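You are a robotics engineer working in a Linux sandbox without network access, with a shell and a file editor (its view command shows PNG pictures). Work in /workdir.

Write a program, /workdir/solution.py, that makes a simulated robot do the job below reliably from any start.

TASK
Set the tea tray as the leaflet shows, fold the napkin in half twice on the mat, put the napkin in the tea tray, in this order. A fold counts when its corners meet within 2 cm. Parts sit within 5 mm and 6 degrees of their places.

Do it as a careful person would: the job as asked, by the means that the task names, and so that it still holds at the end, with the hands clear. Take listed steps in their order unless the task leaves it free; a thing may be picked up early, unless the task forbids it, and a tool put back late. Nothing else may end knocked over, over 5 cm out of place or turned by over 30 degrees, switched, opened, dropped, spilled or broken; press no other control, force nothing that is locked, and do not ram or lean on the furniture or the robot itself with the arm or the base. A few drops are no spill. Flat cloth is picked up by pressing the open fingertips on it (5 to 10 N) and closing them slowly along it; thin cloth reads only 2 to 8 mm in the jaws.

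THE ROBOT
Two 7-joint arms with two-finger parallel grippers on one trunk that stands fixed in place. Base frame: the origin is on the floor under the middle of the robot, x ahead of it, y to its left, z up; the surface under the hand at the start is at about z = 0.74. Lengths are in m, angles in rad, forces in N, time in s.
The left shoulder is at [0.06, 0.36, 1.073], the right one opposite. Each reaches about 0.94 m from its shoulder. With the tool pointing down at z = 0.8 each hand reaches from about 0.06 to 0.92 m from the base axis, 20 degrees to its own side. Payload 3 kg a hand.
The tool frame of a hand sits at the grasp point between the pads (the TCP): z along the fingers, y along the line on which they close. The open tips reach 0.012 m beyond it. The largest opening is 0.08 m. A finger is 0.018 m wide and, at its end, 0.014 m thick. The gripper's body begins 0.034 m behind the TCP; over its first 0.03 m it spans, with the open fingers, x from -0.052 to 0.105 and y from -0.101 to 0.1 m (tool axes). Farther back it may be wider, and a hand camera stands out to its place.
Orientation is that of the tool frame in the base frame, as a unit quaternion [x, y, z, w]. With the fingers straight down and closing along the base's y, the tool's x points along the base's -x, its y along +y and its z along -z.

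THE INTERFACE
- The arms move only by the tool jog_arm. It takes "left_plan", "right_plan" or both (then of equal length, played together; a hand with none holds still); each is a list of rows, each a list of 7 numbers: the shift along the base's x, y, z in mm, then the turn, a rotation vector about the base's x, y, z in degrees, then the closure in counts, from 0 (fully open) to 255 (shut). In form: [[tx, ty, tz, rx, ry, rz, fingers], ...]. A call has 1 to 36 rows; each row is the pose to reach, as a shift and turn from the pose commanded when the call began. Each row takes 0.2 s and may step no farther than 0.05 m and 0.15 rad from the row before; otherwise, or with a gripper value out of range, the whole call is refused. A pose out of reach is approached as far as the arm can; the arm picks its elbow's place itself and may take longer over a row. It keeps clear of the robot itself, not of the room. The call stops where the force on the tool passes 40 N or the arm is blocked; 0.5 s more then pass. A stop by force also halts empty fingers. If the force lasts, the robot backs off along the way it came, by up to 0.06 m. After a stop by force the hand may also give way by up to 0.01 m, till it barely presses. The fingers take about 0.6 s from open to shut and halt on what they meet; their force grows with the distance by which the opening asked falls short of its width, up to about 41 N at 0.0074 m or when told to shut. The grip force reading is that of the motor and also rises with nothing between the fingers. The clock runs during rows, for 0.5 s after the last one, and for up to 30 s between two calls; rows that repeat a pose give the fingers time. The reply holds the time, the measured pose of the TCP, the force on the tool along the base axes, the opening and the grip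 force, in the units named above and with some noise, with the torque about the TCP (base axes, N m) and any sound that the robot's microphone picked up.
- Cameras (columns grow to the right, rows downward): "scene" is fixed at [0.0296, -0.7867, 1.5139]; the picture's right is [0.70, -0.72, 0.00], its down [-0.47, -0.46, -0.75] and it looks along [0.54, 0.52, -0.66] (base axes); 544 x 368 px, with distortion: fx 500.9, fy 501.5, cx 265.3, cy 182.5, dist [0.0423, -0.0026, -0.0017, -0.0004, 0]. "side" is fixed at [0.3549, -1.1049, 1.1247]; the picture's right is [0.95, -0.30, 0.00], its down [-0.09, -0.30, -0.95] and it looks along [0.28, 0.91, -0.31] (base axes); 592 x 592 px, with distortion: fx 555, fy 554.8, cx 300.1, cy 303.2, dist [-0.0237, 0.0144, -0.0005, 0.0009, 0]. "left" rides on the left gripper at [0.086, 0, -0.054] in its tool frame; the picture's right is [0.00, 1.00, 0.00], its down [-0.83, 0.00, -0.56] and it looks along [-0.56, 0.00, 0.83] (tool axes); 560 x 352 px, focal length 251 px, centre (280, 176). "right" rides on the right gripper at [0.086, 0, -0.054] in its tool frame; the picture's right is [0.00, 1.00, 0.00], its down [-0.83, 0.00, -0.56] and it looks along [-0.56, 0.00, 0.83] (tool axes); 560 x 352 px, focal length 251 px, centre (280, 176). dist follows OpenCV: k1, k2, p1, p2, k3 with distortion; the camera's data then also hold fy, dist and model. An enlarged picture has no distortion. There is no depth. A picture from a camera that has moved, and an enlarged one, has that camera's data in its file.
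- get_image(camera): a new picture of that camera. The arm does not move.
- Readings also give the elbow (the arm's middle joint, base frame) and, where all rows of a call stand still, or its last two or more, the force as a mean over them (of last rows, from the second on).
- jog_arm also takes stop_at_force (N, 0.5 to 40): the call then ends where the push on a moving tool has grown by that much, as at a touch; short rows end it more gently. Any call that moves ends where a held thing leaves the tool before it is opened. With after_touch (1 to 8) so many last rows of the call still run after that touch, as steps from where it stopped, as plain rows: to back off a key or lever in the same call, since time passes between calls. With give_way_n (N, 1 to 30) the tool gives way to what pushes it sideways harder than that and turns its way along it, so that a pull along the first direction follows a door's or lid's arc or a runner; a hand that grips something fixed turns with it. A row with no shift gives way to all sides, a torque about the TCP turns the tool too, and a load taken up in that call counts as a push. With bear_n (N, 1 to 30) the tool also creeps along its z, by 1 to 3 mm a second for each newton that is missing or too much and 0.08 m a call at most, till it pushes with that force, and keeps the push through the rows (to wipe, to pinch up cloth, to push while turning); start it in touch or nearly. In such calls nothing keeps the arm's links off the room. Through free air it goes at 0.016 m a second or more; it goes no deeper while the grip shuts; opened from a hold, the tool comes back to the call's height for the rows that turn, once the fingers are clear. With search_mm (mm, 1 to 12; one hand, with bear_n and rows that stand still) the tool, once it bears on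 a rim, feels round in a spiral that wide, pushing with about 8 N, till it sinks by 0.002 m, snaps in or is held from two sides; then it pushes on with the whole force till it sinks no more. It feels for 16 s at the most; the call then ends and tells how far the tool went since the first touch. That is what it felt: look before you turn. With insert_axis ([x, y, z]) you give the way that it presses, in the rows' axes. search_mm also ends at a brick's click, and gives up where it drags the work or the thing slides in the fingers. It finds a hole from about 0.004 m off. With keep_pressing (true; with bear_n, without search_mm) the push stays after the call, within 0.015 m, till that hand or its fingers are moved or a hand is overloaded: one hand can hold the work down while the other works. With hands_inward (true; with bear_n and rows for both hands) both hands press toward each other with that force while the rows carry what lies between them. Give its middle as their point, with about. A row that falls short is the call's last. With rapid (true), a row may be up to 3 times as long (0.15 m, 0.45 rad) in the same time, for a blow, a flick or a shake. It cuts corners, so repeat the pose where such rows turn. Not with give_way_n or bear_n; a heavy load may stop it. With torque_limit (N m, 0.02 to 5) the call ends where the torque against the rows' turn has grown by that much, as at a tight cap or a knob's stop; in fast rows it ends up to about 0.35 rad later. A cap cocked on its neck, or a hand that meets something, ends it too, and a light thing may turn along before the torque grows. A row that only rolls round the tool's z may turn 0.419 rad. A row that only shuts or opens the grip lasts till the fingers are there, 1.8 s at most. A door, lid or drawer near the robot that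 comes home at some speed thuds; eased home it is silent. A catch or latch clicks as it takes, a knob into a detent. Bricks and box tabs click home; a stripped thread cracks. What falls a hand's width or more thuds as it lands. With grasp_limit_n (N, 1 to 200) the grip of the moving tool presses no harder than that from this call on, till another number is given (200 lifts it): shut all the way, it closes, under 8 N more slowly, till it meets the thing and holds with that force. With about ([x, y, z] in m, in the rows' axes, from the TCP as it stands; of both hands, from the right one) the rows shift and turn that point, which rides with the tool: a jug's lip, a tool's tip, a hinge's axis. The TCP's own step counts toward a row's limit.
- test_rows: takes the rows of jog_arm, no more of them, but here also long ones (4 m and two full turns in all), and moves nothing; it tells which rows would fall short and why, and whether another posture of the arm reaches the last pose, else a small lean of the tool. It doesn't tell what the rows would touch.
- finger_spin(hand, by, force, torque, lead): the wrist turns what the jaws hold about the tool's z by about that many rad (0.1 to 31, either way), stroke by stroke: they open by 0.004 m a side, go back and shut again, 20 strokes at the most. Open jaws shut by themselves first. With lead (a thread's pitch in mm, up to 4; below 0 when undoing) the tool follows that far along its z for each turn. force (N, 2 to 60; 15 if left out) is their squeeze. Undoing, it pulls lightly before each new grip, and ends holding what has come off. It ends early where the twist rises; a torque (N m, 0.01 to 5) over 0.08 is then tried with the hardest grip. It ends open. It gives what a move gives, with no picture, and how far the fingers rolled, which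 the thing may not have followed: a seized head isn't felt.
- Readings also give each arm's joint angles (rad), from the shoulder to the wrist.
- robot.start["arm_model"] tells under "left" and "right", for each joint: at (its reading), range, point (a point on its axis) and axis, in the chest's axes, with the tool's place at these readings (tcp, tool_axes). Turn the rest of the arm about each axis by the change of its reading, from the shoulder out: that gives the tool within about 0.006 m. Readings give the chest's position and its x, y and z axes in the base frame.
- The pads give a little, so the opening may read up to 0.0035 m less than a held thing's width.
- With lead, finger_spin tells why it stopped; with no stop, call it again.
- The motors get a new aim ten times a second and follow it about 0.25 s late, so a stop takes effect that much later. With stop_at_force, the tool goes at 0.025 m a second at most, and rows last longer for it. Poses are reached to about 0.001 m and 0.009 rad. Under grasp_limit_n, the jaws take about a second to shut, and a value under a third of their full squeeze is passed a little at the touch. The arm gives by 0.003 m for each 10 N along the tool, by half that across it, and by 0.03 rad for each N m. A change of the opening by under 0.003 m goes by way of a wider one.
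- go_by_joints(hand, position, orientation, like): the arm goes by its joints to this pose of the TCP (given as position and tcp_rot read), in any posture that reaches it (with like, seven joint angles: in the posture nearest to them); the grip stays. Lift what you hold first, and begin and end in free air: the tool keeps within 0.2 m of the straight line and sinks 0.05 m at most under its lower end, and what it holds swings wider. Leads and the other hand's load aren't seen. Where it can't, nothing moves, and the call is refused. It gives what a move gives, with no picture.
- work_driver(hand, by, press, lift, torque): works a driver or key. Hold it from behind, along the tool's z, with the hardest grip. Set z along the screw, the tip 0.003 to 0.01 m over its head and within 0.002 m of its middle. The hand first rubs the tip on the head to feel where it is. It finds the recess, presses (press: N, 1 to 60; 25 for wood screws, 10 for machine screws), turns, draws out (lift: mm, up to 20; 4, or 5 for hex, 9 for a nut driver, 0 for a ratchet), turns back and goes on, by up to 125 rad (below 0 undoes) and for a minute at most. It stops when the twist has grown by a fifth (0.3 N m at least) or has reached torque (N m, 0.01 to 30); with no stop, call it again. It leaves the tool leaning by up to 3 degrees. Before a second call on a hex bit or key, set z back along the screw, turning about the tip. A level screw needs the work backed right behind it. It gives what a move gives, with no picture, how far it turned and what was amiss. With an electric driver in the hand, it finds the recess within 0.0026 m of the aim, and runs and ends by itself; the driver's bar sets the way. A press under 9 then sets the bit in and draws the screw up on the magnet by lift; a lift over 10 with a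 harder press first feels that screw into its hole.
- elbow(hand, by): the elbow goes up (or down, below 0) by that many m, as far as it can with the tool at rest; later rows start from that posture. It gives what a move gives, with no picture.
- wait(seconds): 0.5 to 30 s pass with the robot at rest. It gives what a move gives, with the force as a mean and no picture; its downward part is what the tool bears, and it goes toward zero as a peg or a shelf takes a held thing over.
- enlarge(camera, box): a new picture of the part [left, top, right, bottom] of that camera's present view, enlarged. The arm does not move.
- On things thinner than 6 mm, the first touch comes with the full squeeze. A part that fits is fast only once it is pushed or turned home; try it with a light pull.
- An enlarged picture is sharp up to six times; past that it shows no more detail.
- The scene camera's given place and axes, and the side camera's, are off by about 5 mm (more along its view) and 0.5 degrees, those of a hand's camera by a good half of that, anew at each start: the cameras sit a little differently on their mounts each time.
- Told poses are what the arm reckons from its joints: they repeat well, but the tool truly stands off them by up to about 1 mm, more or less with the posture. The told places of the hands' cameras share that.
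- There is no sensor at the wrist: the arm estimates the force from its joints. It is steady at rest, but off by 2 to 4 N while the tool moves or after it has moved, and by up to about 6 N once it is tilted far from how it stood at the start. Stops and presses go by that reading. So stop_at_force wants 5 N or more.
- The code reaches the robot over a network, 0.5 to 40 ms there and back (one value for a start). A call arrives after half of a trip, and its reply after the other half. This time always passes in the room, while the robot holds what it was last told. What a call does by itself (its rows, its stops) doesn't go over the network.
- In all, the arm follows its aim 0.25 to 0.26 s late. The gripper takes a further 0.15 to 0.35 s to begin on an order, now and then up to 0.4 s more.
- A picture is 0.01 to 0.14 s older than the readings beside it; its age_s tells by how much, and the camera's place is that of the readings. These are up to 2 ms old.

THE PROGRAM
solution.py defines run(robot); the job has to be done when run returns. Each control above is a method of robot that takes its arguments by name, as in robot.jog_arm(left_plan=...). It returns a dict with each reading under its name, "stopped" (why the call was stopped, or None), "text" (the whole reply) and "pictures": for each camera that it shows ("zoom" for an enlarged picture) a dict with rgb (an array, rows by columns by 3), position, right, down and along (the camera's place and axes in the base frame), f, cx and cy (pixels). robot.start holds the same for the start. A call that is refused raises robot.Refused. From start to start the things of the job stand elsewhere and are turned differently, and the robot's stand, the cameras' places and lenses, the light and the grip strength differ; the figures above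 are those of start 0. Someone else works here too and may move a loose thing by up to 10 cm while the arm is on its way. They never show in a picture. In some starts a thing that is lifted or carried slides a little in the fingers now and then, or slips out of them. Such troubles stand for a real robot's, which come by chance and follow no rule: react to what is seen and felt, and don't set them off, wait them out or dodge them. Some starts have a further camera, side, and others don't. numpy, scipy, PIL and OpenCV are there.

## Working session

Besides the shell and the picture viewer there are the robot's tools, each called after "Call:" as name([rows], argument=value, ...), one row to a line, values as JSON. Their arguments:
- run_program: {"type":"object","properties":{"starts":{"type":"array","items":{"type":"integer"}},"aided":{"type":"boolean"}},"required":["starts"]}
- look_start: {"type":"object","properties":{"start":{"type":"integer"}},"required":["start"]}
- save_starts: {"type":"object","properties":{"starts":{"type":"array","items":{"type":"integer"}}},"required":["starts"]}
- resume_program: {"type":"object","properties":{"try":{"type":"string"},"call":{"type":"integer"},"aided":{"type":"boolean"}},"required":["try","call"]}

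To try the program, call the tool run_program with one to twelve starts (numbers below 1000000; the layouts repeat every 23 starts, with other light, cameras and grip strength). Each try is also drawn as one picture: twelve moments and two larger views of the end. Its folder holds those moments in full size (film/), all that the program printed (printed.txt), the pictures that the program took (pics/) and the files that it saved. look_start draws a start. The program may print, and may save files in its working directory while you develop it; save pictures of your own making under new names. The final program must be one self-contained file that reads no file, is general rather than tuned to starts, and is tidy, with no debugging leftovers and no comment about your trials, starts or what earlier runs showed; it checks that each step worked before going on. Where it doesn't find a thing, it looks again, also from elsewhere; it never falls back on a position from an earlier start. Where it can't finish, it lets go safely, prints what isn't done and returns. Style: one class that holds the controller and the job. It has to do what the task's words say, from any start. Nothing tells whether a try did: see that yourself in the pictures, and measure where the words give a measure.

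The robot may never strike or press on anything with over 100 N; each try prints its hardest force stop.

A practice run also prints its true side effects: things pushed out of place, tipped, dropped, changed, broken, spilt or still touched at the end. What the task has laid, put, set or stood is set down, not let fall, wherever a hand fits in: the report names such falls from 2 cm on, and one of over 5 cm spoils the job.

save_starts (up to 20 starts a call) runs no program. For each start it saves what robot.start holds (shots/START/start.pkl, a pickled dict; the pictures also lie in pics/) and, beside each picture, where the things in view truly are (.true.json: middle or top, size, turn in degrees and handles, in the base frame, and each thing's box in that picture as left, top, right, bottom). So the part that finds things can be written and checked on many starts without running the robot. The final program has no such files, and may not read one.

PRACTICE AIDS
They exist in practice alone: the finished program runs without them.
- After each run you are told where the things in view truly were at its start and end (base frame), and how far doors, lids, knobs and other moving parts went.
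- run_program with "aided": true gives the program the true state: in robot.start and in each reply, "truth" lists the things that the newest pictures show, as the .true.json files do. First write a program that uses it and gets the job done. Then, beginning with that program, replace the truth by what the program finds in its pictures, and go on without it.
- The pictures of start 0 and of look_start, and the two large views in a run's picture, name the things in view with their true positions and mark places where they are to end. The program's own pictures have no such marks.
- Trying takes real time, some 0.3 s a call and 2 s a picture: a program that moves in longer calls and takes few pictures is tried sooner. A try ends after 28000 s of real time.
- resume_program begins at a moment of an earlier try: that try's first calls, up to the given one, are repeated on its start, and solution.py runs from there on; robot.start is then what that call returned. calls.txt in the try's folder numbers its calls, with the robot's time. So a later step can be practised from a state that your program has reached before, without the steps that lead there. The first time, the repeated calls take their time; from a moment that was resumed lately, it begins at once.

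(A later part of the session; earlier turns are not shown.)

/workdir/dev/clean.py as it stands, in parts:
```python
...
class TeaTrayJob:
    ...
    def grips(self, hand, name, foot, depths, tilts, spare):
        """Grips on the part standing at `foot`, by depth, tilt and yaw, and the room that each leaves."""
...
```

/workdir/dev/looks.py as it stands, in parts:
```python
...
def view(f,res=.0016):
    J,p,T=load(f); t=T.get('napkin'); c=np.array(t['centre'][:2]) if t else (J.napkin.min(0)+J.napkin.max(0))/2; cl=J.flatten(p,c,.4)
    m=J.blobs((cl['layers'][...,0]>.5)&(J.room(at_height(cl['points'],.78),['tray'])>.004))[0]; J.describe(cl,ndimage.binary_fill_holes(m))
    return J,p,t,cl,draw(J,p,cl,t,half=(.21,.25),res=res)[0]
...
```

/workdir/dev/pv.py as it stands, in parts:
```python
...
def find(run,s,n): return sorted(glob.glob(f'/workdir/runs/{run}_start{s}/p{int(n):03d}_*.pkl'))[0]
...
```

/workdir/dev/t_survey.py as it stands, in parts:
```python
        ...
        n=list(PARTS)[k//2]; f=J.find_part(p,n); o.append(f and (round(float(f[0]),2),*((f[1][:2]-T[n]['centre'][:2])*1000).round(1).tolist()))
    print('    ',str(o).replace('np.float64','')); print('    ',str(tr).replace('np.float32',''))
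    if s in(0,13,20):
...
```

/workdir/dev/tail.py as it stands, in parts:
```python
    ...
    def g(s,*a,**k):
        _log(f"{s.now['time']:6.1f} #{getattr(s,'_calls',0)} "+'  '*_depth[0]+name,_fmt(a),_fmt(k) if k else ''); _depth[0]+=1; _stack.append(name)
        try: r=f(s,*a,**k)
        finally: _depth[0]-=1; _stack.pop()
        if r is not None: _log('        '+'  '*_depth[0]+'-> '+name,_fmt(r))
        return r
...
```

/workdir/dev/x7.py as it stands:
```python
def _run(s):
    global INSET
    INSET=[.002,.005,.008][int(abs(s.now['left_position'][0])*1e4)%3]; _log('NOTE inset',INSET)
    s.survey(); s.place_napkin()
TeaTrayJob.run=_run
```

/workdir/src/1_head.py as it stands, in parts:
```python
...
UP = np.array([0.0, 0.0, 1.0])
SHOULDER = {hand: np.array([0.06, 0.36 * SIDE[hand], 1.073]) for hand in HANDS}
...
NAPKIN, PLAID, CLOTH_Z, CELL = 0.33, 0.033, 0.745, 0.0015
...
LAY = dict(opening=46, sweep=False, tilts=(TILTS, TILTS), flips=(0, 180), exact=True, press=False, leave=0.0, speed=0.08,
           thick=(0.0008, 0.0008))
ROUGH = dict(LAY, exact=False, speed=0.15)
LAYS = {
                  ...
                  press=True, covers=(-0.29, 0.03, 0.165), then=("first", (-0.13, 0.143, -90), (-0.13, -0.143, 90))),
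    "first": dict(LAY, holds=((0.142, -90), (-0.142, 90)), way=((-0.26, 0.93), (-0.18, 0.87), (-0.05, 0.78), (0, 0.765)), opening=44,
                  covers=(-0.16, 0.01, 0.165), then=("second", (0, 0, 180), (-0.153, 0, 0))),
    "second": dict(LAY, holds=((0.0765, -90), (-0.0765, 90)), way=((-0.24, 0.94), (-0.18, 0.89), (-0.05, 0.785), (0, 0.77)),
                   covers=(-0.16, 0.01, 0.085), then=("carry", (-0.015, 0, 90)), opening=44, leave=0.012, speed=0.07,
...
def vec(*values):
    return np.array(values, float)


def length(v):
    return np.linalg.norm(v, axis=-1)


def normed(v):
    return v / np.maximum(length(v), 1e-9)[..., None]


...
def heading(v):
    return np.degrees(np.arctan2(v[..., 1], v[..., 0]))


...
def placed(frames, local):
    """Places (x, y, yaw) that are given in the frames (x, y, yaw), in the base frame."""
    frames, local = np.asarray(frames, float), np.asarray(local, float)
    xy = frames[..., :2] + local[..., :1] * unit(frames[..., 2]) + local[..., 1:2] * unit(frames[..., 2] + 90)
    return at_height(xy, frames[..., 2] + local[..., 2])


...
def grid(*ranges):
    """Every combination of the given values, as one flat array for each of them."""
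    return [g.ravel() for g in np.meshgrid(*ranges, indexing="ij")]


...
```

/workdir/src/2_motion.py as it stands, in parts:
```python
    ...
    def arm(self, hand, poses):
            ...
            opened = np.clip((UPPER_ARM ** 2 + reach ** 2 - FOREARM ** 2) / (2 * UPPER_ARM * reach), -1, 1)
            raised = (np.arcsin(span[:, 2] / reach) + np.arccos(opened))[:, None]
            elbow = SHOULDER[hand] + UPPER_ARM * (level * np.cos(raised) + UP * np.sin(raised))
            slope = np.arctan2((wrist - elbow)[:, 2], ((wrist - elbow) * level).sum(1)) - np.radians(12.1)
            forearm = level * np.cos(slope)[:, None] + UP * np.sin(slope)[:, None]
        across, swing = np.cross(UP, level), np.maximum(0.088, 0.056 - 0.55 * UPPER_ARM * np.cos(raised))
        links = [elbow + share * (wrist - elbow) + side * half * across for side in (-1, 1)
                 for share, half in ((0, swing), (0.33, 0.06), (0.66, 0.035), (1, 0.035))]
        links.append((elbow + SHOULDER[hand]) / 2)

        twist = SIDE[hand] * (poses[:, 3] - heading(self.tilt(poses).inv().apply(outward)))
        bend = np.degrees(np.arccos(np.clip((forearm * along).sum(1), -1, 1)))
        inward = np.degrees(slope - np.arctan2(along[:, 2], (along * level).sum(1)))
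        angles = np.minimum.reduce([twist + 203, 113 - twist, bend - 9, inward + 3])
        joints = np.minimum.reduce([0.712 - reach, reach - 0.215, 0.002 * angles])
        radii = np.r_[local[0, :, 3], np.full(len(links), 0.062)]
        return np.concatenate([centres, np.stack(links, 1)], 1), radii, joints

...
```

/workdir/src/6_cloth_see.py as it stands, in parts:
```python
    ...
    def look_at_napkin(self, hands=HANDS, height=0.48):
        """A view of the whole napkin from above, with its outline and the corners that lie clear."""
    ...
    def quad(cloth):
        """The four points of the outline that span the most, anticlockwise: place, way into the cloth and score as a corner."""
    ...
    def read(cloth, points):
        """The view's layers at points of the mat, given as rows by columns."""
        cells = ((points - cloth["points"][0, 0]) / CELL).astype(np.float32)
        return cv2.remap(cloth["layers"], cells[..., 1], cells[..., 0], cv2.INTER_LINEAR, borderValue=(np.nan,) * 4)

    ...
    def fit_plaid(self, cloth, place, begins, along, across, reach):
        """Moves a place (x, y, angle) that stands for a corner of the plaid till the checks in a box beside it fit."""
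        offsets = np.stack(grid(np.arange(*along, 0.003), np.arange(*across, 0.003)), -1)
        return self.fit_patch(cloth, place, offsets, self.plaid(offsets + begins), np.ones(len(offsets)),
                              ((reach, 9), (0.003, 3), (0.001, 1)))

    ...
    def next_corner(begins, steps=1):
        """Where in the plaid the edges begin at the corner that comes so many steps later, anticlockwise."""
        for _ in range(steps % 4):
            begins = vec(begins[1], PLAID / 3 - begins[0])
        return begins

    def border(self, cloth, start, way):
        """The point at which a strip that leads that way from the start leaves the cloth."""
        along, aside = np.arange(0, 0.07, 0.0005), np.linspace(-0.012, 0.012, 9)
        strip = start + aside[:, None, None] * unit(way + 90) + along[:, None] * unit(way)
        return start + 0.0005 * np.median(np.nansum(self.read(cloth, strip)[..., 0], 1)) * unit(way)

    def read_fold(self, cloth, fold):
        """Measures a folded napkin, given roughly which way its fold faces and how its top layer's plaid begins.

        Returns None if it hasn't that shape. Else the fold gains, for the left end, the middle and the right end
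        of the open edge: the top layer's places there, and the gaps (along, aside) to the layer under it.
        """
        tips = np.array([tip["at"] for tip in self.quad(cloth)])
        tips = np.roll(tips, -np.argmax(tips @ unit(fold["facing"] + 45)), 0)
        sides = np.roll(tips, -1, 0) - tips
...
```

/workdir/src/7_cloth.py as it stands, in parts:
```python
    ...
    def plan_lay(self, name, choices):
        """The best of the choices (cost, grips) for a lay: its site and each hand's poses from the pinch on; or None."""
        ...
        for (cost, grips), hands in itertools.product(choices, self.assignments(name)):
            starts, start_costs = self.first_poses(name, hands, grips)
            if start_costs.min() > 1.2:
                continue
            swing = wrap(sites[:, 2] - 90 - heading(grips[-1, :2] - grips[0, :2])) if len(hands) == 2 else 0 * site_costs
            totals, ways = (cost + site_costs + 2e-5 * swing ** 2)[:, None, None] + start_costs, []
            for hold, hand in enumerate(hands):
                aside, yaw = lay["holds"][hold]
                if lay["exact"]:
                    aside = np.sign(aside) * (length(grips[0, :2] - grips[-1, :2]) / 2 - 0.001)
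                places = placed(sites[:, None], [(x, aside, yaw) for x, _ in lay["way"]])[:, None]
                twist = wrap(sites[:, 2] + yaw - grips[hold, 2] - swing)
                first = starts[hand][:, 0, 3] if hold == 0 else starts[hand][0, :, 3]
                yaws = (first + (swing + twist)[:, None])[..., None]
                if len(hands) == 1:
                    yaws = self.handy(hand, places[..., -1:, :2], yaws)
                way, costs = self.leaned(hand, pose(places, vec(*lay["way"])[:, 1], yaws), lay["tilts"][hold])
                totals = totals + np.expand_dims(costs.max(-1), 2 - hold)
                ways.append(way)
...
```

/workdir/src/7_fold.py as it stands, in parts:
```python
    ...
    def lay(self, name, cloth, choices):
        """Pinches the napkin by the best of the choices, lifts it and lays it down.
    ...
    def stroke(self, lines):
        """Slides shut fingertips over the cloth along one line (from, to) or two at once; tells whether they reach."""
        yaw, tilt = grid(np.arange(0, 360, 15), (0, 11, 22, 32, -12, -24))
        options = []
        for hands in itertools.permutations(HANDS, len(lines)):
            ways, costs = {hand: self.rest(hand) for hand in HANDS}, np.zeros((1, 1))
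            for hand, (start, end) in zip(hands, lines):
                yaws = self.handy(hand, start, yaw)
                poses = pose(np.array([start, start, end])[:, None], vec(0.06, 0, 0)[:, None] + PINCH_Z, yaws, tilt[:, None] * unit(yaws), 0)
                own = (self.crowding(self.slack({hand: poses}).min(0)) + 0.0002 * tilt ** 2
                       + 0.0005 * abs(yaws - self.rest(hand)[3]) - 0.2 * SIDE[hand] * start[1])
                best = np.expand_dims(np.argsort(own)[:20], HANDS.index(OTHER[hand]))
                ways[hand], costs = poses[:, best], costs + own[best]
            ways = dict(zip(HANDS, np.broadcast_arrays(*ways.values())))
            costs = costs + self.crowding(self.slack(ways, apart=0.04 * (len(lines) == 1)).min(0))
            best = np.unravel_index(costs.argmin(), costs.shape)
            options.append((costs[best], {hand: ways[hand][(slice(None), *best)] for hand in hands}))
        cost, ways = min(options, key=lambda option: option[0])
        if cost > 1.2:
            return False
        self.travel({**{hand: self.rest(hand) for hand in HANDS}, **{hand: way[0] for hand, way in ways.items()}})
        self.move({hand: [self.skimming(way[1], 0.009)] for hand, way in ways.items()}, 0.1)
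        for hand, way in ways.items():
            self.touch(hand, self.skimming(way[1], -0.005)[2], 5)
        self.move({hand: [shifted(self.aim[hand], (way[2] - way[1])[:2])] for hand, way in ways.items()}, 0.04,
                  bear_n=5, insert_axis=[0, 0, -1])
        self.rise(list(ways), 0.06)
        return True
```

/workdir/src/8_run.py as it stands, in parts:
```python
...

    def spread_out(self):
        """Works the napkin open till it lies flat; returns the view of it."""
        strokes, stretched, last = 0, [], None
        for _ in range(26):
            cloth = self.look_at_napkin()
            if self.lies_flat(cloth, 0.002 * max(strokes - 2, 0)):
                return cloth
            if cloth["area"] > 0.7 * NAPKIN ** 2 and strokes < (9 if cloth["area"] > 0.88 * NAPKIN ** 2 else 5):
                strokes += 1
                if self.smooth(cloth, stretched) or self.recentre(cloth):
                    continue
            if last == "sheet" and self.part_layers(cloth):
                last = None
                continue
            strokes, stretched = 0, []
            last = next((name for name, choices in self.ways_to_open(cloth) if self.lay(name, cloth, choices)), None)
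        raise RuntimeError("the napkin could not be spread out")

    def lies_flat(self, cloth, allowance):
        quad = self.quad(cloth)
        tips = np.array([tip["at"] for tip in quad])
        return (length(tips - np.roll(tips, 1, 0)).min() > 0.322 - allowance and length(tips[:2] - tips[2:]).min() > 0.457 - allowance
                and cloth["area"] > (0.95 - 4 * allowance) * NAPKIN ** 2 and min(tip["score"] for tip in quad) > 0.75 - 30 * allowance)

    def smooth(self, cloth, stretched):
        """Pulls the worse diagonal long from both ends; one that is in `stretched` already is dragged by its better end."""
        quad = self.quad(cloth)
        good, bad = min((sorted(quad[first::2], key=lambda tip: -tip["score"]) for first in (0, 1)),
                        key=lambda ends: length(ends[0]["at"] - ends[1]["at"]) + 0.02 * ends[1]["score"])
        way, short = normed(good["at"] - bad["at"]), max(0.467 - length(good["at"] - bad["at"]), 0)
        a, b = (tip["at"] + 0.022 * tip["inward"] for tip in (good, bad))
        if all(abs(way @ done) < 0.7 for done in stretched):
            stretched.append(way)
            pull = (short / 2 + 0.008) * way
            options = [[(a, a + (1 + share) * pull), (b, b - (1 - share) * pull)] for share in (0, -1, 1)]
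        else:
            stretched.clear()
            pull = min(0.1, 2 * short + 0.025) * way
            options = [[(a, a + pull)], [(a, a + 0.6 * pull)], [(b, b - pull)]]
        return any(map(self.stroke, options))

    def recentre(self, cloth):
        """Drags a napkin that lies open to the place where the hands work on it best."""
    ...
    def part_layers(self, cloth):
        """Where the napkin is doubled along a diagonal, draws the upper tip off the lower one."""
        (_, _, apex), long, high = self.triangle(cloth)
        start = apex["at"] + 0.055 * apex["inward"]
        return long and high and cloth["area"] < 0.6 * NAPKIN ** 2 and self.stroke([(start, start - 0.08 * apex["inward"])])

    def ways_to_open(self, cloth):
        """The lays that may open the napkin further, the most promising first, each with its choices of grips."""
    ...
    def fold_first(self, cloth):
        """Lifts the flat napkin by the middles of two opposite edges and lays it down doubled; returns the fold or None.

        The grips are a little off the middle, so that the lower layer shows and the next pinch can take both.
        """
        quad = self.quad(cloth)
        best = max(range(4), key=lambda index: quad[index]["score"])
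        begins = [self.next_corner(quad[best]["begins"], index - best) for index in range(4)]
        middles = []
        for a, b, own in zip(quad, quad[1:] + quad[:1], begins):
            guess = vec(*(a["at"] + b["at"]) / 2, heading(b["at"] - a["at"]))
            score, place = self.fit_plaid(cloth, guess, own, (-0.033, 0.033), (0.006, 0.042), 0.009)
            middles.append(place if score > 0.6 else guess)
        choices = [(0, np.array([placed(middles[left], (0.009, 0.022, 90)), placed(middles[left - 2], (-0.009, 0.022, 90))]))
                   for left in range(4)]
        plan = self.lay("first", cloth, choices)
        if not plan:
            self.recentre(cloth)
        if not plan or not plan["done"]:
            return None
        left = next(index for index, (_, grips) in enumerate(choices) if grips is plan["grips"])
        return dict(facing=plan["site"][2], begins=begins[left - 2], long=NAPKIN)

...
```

View /workdir/dev/a.png

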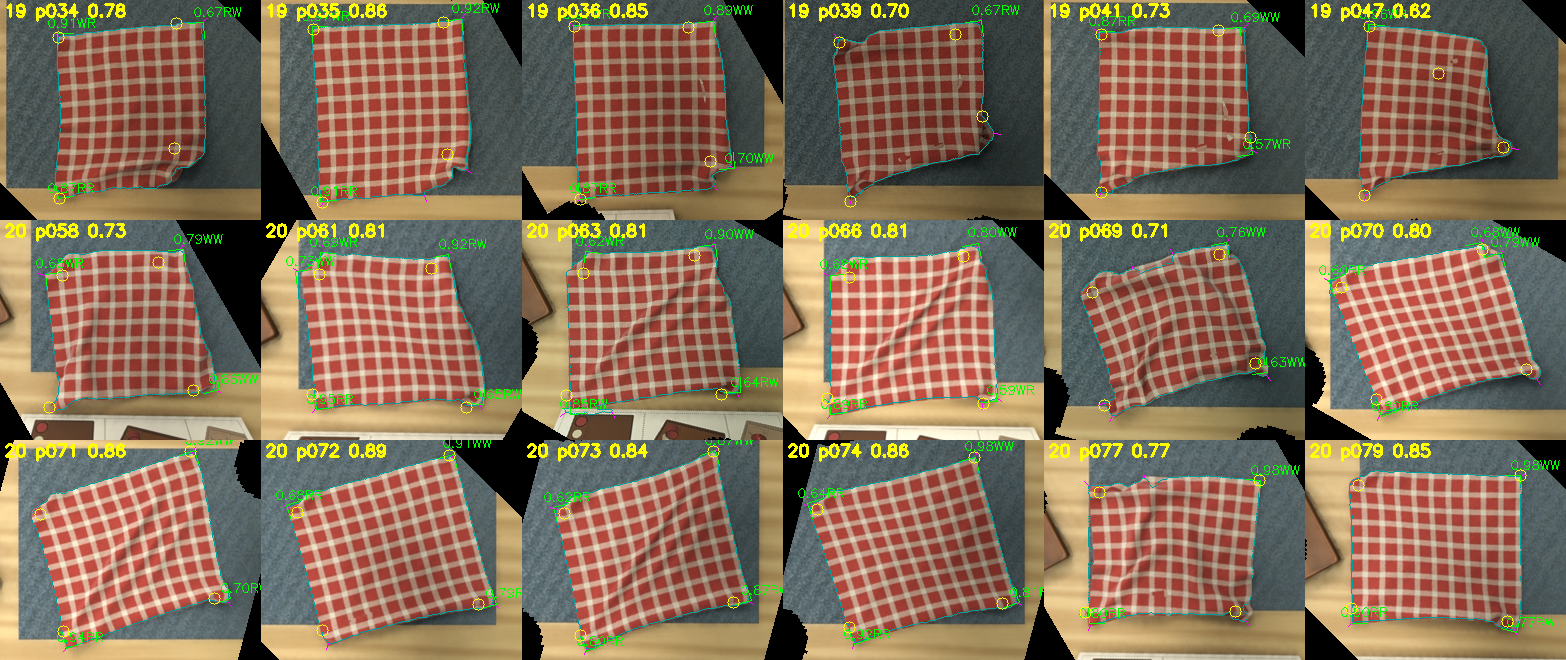

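```bash
cd /workdir; python3 - <<'E'
p='src/2_motion.py'; s=open(p).read()
s=s.replace('''        links.append((elbow + SHOULDER[hand]) / 2)
''','''        links += [(elbow + SHOULDER[hand]) / 2] + [elbow - 0.02 * UP + side * 0.05 * across for side in (-1, 1)]
''')
open(p,'w').write(s)

p='src/1_head.py'; s=open(p).read()
s=s.replace("thick=(0.0008, 0.0008))","thick=(0.0008, 0.0008), widen=-0.001)").replace("ROUGH = dict(LAY, exact=False, speed=0.15)","ROUGH = dict(LAY, exact=False, speed=0.15, widen=1.0)")
s=s.replace('''    "first": dict(LAY, holds=((0.142, -90), (-0.142, 90))''','''    "square": dict(ROUGH, holds=((0.138, -90), (-0.138, 90)), way=((-0.35, 1.08), (-0.3, 1.03), (-0.25, 0.99), (0, 0.77)),
                   press=True, opening=40, widen=0.006, covers=(-0.3, 0.025, 0.165), speed=0.12,
                   then=("first", (-0.14, 0.143, -90), (-0.14, -0.143, 90))),
    "first": dict(LAY, holds=((0.145, -90), (-0.145, 90))''').replace("holds=((0.0765, -90), (-0.0765, 90))","holds=((0.079, -90), (-0.079, 90))")
open(p,'w').write(s)

p='src/7_cloth.py'; s=open(p).read()
s=s.replace('''                if lay["exact"]:
                    aside = np.sign(aside) * (length(grips[0, :2] - grips[-1, :2]) / 2 - 0.001)
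''','''                aside = np.sign(aside) * min(abs(aside), length(grips[0, :2] - grips[-1, :2]) / 2 + lay["widen"])
''')
open(p,'w').write(s)

p='src/7_fold.py'; s=open(p).read()
s=s.replace("yaw, tilt = grid(np.arange(0, 360, 15), (0, 11, 22, 32, -12, -24))","yaw, tilt = grid(np.arange(0, 360, 15), (0, 11, 22, 32, -12, -24, -34, -44))")
open(p,'w').write(s)

p='src/6_cloth_see.py'; s=open(p).read()
s=s.replace('''    def read_fold(self''','''    def middles(self, cloth):
        """The middles of opposite edges that lie flat, found by counting the checks from a clear corner.

        Each entry holds both middles (x, y, the edge's direction) and where in the plaid the first edge begins.
        """
        found = []
        for corner, back in itertools.product([tip for tip in self.quad(cloth) if tip["score"] > 0.8], (0, 1)):
            begins, places = self.next_corner(corner["begins"], -back), [vec(*corner["at"], heading(corner["edges"][0]) - 90 * back)]
            for along, across in [(checks * (1 - 2 * back), 0) for checks in (1.0, 2.0, 2.0)] + [(0, 2.0)] * 5:
                score, place = self.fit_plaid(cloth, placed(places[-1], (along * PLAID, across * PLAID, 0)), begins, (-0.03, 0.03),
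                                              (-0.042, -0.006) if across else (0.006, 0.042), 0.006)
                if score < 0.6:
                    break
                places.append(place)
            else:
                pair = places[3], places[-1] + vec(0, 0, 180)
                misses = [length(self.border(cloth, placed(place, (0, 0.03, 0))[:2], place[2] - 90) - place[:2]) for place in pair]
                if max(misses) < 0.0045 and all(length(place[:2] - other[0][:2]) > 0.05 for place in pair for other in found):
                    found.append((*pair, begins))
        return found

    def read_fold(self''')
open(p,'w').write(s)

p='src/8_run.py'; s=open(p).read()
i=s.index('    def spread_out'); j=s.index('    def smooth')
s=s[:i]+'''    def spread_out(self):
        """Works the napkin open till it lies flat enough to be folded; returns the view of it."""
        strokes, stretched, last, tried = 0, [], None, 0
        for _ in range(26):
            cloth = self.look_at_napkin()
            share = cloth["area"] / NAPKIN ** 2
            if share > max(0.97 - 0.025 * tried, 0.86) and self.middles(cloth):
                return cloth
            if share > 0.7 and strokes < (7 if share > 0.93 else 4 if last == "square" or share > 0.88 else 2):
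                strokes, tried = strokes + 1, tried + 1
                if self.smooth(cloth, stretched) or self.recentre(cloth):
                    continue
            if last == "sheet" and self.part_layers(cloth):
                last = None
                continue
            strokes, stretched = 0, []
            last = next((name for name, choices in self.ways_to_open(cloth) if self.lay(name, cloth, choices)), None)
        raise RuntimeError("the napkin could not be spread out")

'''+s[j:]
s=s.replace('''            quad = self.quad(cloth)
            pairs = [(4 * (0.9 - max(a["score"], b["score"])) + 1.5 * (0.9 - min(a["score"], b["score"]))
                      + 12 * abs(0.32 - length(a["at"] - b["at"])), (b, a)) for a, b in zip(quad, quad[1:] + quad[:1])]
''','''            quad, pairs, choices = self.quad(cloth), [], []
            for index in range(4):
                before, a, b, after = (quad[index - back] for back in (3, 2, 1, 0))
                cost = 4 * (0.9 - max(a["score"], b["score"])) + 1.5 * (0.9 - min(a["score"], b["score"])) + 12 * abs(0.32 - length(a["at"] - b["at"]))
                along = normed(b["at"] - a["at"])
                sides = normed(after["at"] - b["at"]), normed(before["at"] - a["at"])
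                pairs.append((cost, (b, a)))
                choices.append((cost, np.array([[*(tip["at"] + 0.024 * (side - sign * along)), heading(side) + 90 * sign]
                                                for tip, side, sign in zip((b, a), sides, (1, -1))])))
            if cloth["area"] > 0.66 * NAPKIN ** 2:
                yield "square", choices
''')
i=s.index('        quad = self.quad(cloth)\n        best = max'); j=s.index('        plan = self.lay("first"')
s=s[:i]+'''        options = [option for a, b, begins in self.middles(cloth) for option in ((a, b, self.next_corner(begins, 2)), (b, a, begins))]
        choices = [(0, np.array([placed(left, (0.009, 0.022, 90)), placed(right, (-0.009, 0.022, 90))])) for left, right, _ in options]
'''+s[j:]
s=s.replace('''        left = next(index for index, (_, grips) in enumerate(choices) if grips is plan["grips"])
        return dict(facing=plan["site"][2], begins=begins[left - 2], long=NAPKIN)''','''        begins = next(option[2] for option, (_, grips) in zip(options, choices) if grips is plan["grips"])
        return dict(facing=plan["site"][2], begins=begins, long=NAPKIN)''')
open(p,'w').write(s)
E
dev/build.sh dev/c1.py dev/x7.py; cd dev; cat > t20.py <<'E'
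from looks import *
for run,s,ns in (('054',19,(35,36)),('054',20,(71,72,74,79)),('054',0,(65,66,67,68)),('054',2,(54,56)),('054',21,(54,56)),('054',12,(60,61))):
  for n in ns:
    J,p,t,cl,im=view(find(run,s,n)); M=J.middles(cl); t0=time.time()
    name,ch=next(iter(J.ways_to_open(cl)))
    pl=[J.plan_lay(name,[(0,g)]) for c,g in ch] if s in(19,20) and n in(36,72,79) else []
    print(s,n,round(cl['area']/.33**2,2),[(a.round(3)[:2].tolist(),b.round(3)[:2].tolist()) for a,b,_ in M],name,[(round(c,1),g[:,:2].mean(0).round(2).tolist(),q and round(q['cost'],1)) for (c,g),q in zip(ch,pl)])
E
python3 t20.py 2>&1 | sed 's/np.float64//g'
```

```text
1630 dev/clean.py
19 35 0.86 [([0.876, -0.175], [0.548, -0.185])] square []
19 36 0.85 [([0.82, -0.243], [0.494, -0.25]), ([0.82, -0.175], [0.49, -0.184])] square [((0.8), [0.68, -0.34], None), ((0.3), [0.8, -0.21], None), ((-0.1), [0.65, -0.1], None), ((0.6), [0.54, -0.23], None)]
20 71 0.86 [([0.686, -0.003], [0.777, -0.315])] square []
20 72 0.89 [([0.713, -0.404], [0.629, -0.084])] square [((0.4), [0.72, -0.38], None), ((0.5), [0.8, -0.21], (0.9)), ((2.2), [0.65, -0.1], None), ((1.3), [0.57, -0.28], (0.5))]
20 74 0.86 [([0.666, -0.065], [0.742, -0.383])] square []
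20 79 0.85 [([0.695, 0.071], [0.679, -0.255])] square [((0.1), [0.66, -0.23], None), ((0.4), [0.79, -0.09], (0.8)), ((1.3), [0.67, 0.04], None), ((0.2), [0.54, -0.09], (0.6))]
0 65 0.94 [([0.705, 0.027], [0.387, 0.05])] square []
0 66 1.0 [([0.717, 0.033], [0.384, 0.052])] square []
0 67 0.98 [([0.712, 0.03], [0.385, 0.058])] square []
0 68 1.04 [([0.594, 0.231], [0.572, -0.103]), ([0.406, 0.075], [0.739, 0.053])] square []
2 54 1.0 [([0.709, 0.078], [0.738, -0.252]), ([0.887, -0.069], [0.56, -0.099])] square []
2 56 0.96 [([0.741, 0.042], [0.777, -0.282]), ([0.918, -0.106], [0.599, -0.128])] square []
21 54 0.95 [([0.565, -0.019], [0.878, -0.009]), ([0.727, 0.152], [0.712, -0.176])] square []
21 56 0.98 [([0.677, 0.192], [0.642, -0.127])] square []
12 60 0.99 [([0.495, 0.111], [0.528, -0.21]), ([0.676, -0.042], [0.346, -0.054])] square []
12 61 1.01 [([0.5, 0.117], [0.523, -0.211]), ([0.677, -0.039], [0.345, -0.059])] square []
```

```bash
cd /workdir; ls; ls src dev; wc -l src/*.py; cat dev/build.sh; cat dev/c1.py; cat dev/x7.py
```

```text
__pycache__
dev
pics
runs
shots
solution.py
src
start0
dev:
a.png
b.png
base.py
build.sh
c1.py
cal.py
clean.py
crn.py
el.npy
f0.py
f1.py
f2.py
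fs.sh
fv.py
k0.py
looks.py
m0.npy
m0.png
m1.npy
m1.png
m10.npy
m13.npy
m15.npy
m16.npy
m19.npy
m20.npy
m5.npy
mk.sh
mkres.py
mont.py
off.py
old
oldp.py
pv.py
res.sh
rv.py
show.sh
states.py
sum.sh
t0.py
t1.py
t10.py
t11.py
t12.py
t13.py
t14.py
t15.py
t16.py
t17.py
t18.py
t19.py
t2.py
t20.py
t3.py
t4.py
t5.py
t6.py
t7.py
t8.py
t9.py
t_survey.py
tail.py
u.py
x1.py
x2.py
x3.py
x4.py
x5.py
x6.py
x7.py

src:
1_head.py
2_motion.py
3_see.py
4_survey.py
5_tins.py
6_cloth_see.py
7_cloth.py
7_fold.py
8_run.py
  150 src/1_head.py
  218 src/2_motion.py
  127 src/3_see.py
  276 src/4_survey.py
  229 src/5_tins.py
  181 src/6_cloth_see.py
  142 src/7_cloth.py
  137 src/7_fold.py
  170 src/8_run.py
 1630 total
#!/bin/bash
cd /workdir; cat src/[0-8]*.py > dev/clean.py; cat dev/clean.py dev/tail.py "$@" > solution.py; python3 -c "import ast;ast.parse(open('solution.py').read())"; wc -l dev/clean.py
CLOTH_LOG=False
for _name in 'spread_out lay pinch let_go offset stroke recentre part_layers'.split(): _trace(_name)
def _truth(s,tag):
    t=_T.get('napkin')
    if not t: return
    c=np.array(t['own_corners'])[:,:2]; d=np.sort([length(c[i]-c[j]) for i in range(4) for j in range(i)])
    _log('           FOLD',tag,'dists',(1000*d).round().astype(int).tolist(),'open',t['lies_open'],'mid',t['centre'][:2])
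_look=TeaTrayJob.look_at_napkin
def _look2(s,*a,**k):
    _stack.append('look'); c=_look(s,*a,**k); _stack.pop(); q=s.quad(c); P=np.array([k['at'] for k in q])
    _log(f"{s.now['time']:6.1f} #{s._calls}   LOOK p{_n[0]} area {c['area']/NAPKIN**2:.2f}",*[f"{k['score']:.2f}" for k in q],(1000*length(P-np.roll(P,1,0))).astype(int),(1000*length(P[:2]-P[2:])).astype(int)); _truth(s,''); return c
TeaTrayJob.look_at_napkin=_look2
_rf=TeaTrayJob.read_fold
def _rf2(s,c,f):
    r=_rf(s,c,f); pickle.dump({k:f[k] for k in('facing','begins','long')},open(f'fold{_n[0]:03d}.pkl','wb')); t=_T.get('napkin')
    if r is None: _log('           READ none'); return r
    tr=''
    if t:
        C=np.array(t['own_corners'])[:,:2]; fr=axes(r['facing'])
        tr=[(1000*(C[length(C-top)<.06]-top)@fr.T).round().astype(int).tolist() for top in r['tops'][::2]]
    _log('           READ',(1000*r['gaps']).round().astype(int).tolist(),'w',(1000*r['widths']).round().astype(int).tolist(),r['scores'].round(2),'true',tr); return r
TeaTrayJob.read_fold=_rf2
_plan=TeaTrayJob.plan_lay
def _plan2(s,name,ch):
    pl=_plan(s,name,ch)
    if pl: _log(f"           PLAN {name} cost {pl['cost']:.2f} site {_fmt(pl['site'])}",*[f"{h[0]} {w[0][:2].round(3)} {w[0][3]:.0f}>{w[-1][3]:.0f} t{w[0][4:6]@unit(w[0][3]):.0f} L{length(w[:,4:6]).max():.0f}" for h,w in pl['ways'].items()])
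    elif ch: _log('           NOPLAN',name,len(ch))
    return pl
TeaTrayJob.plan_lay=_plan2
_call3=TeaTrayJob.call
def _call4(s,control,**k):
    if control in('go_by_joints','elbow'): b=s.now[k['hand']+'_joint angles']
    r=_call3(s,control,**k)
    if control in('go_by_joints','elbow'): _log('           JOINTS',control,k['hand'],np.round(b,1).tolist(),np.round(s.now[k['hand']+'_joint angles'],1).tolist(),r['stopped'])
    if 'leant' in r['text'] and r['stopped']: _log('           ELBOWS',s.now['left_elbow'],s.now['right_elbow'],s.wall)
    return r
TeaTrayJob.call=_call4
def _run(s):
    global INSET
    INSET=[.002,.005,.008][int(abs(s.now['left_position'][0])*1e4)%3]; _log('NOTE inset',INSET)
    s.survey(); s.place_napkin()
TeaTrayJob.run=_run
```

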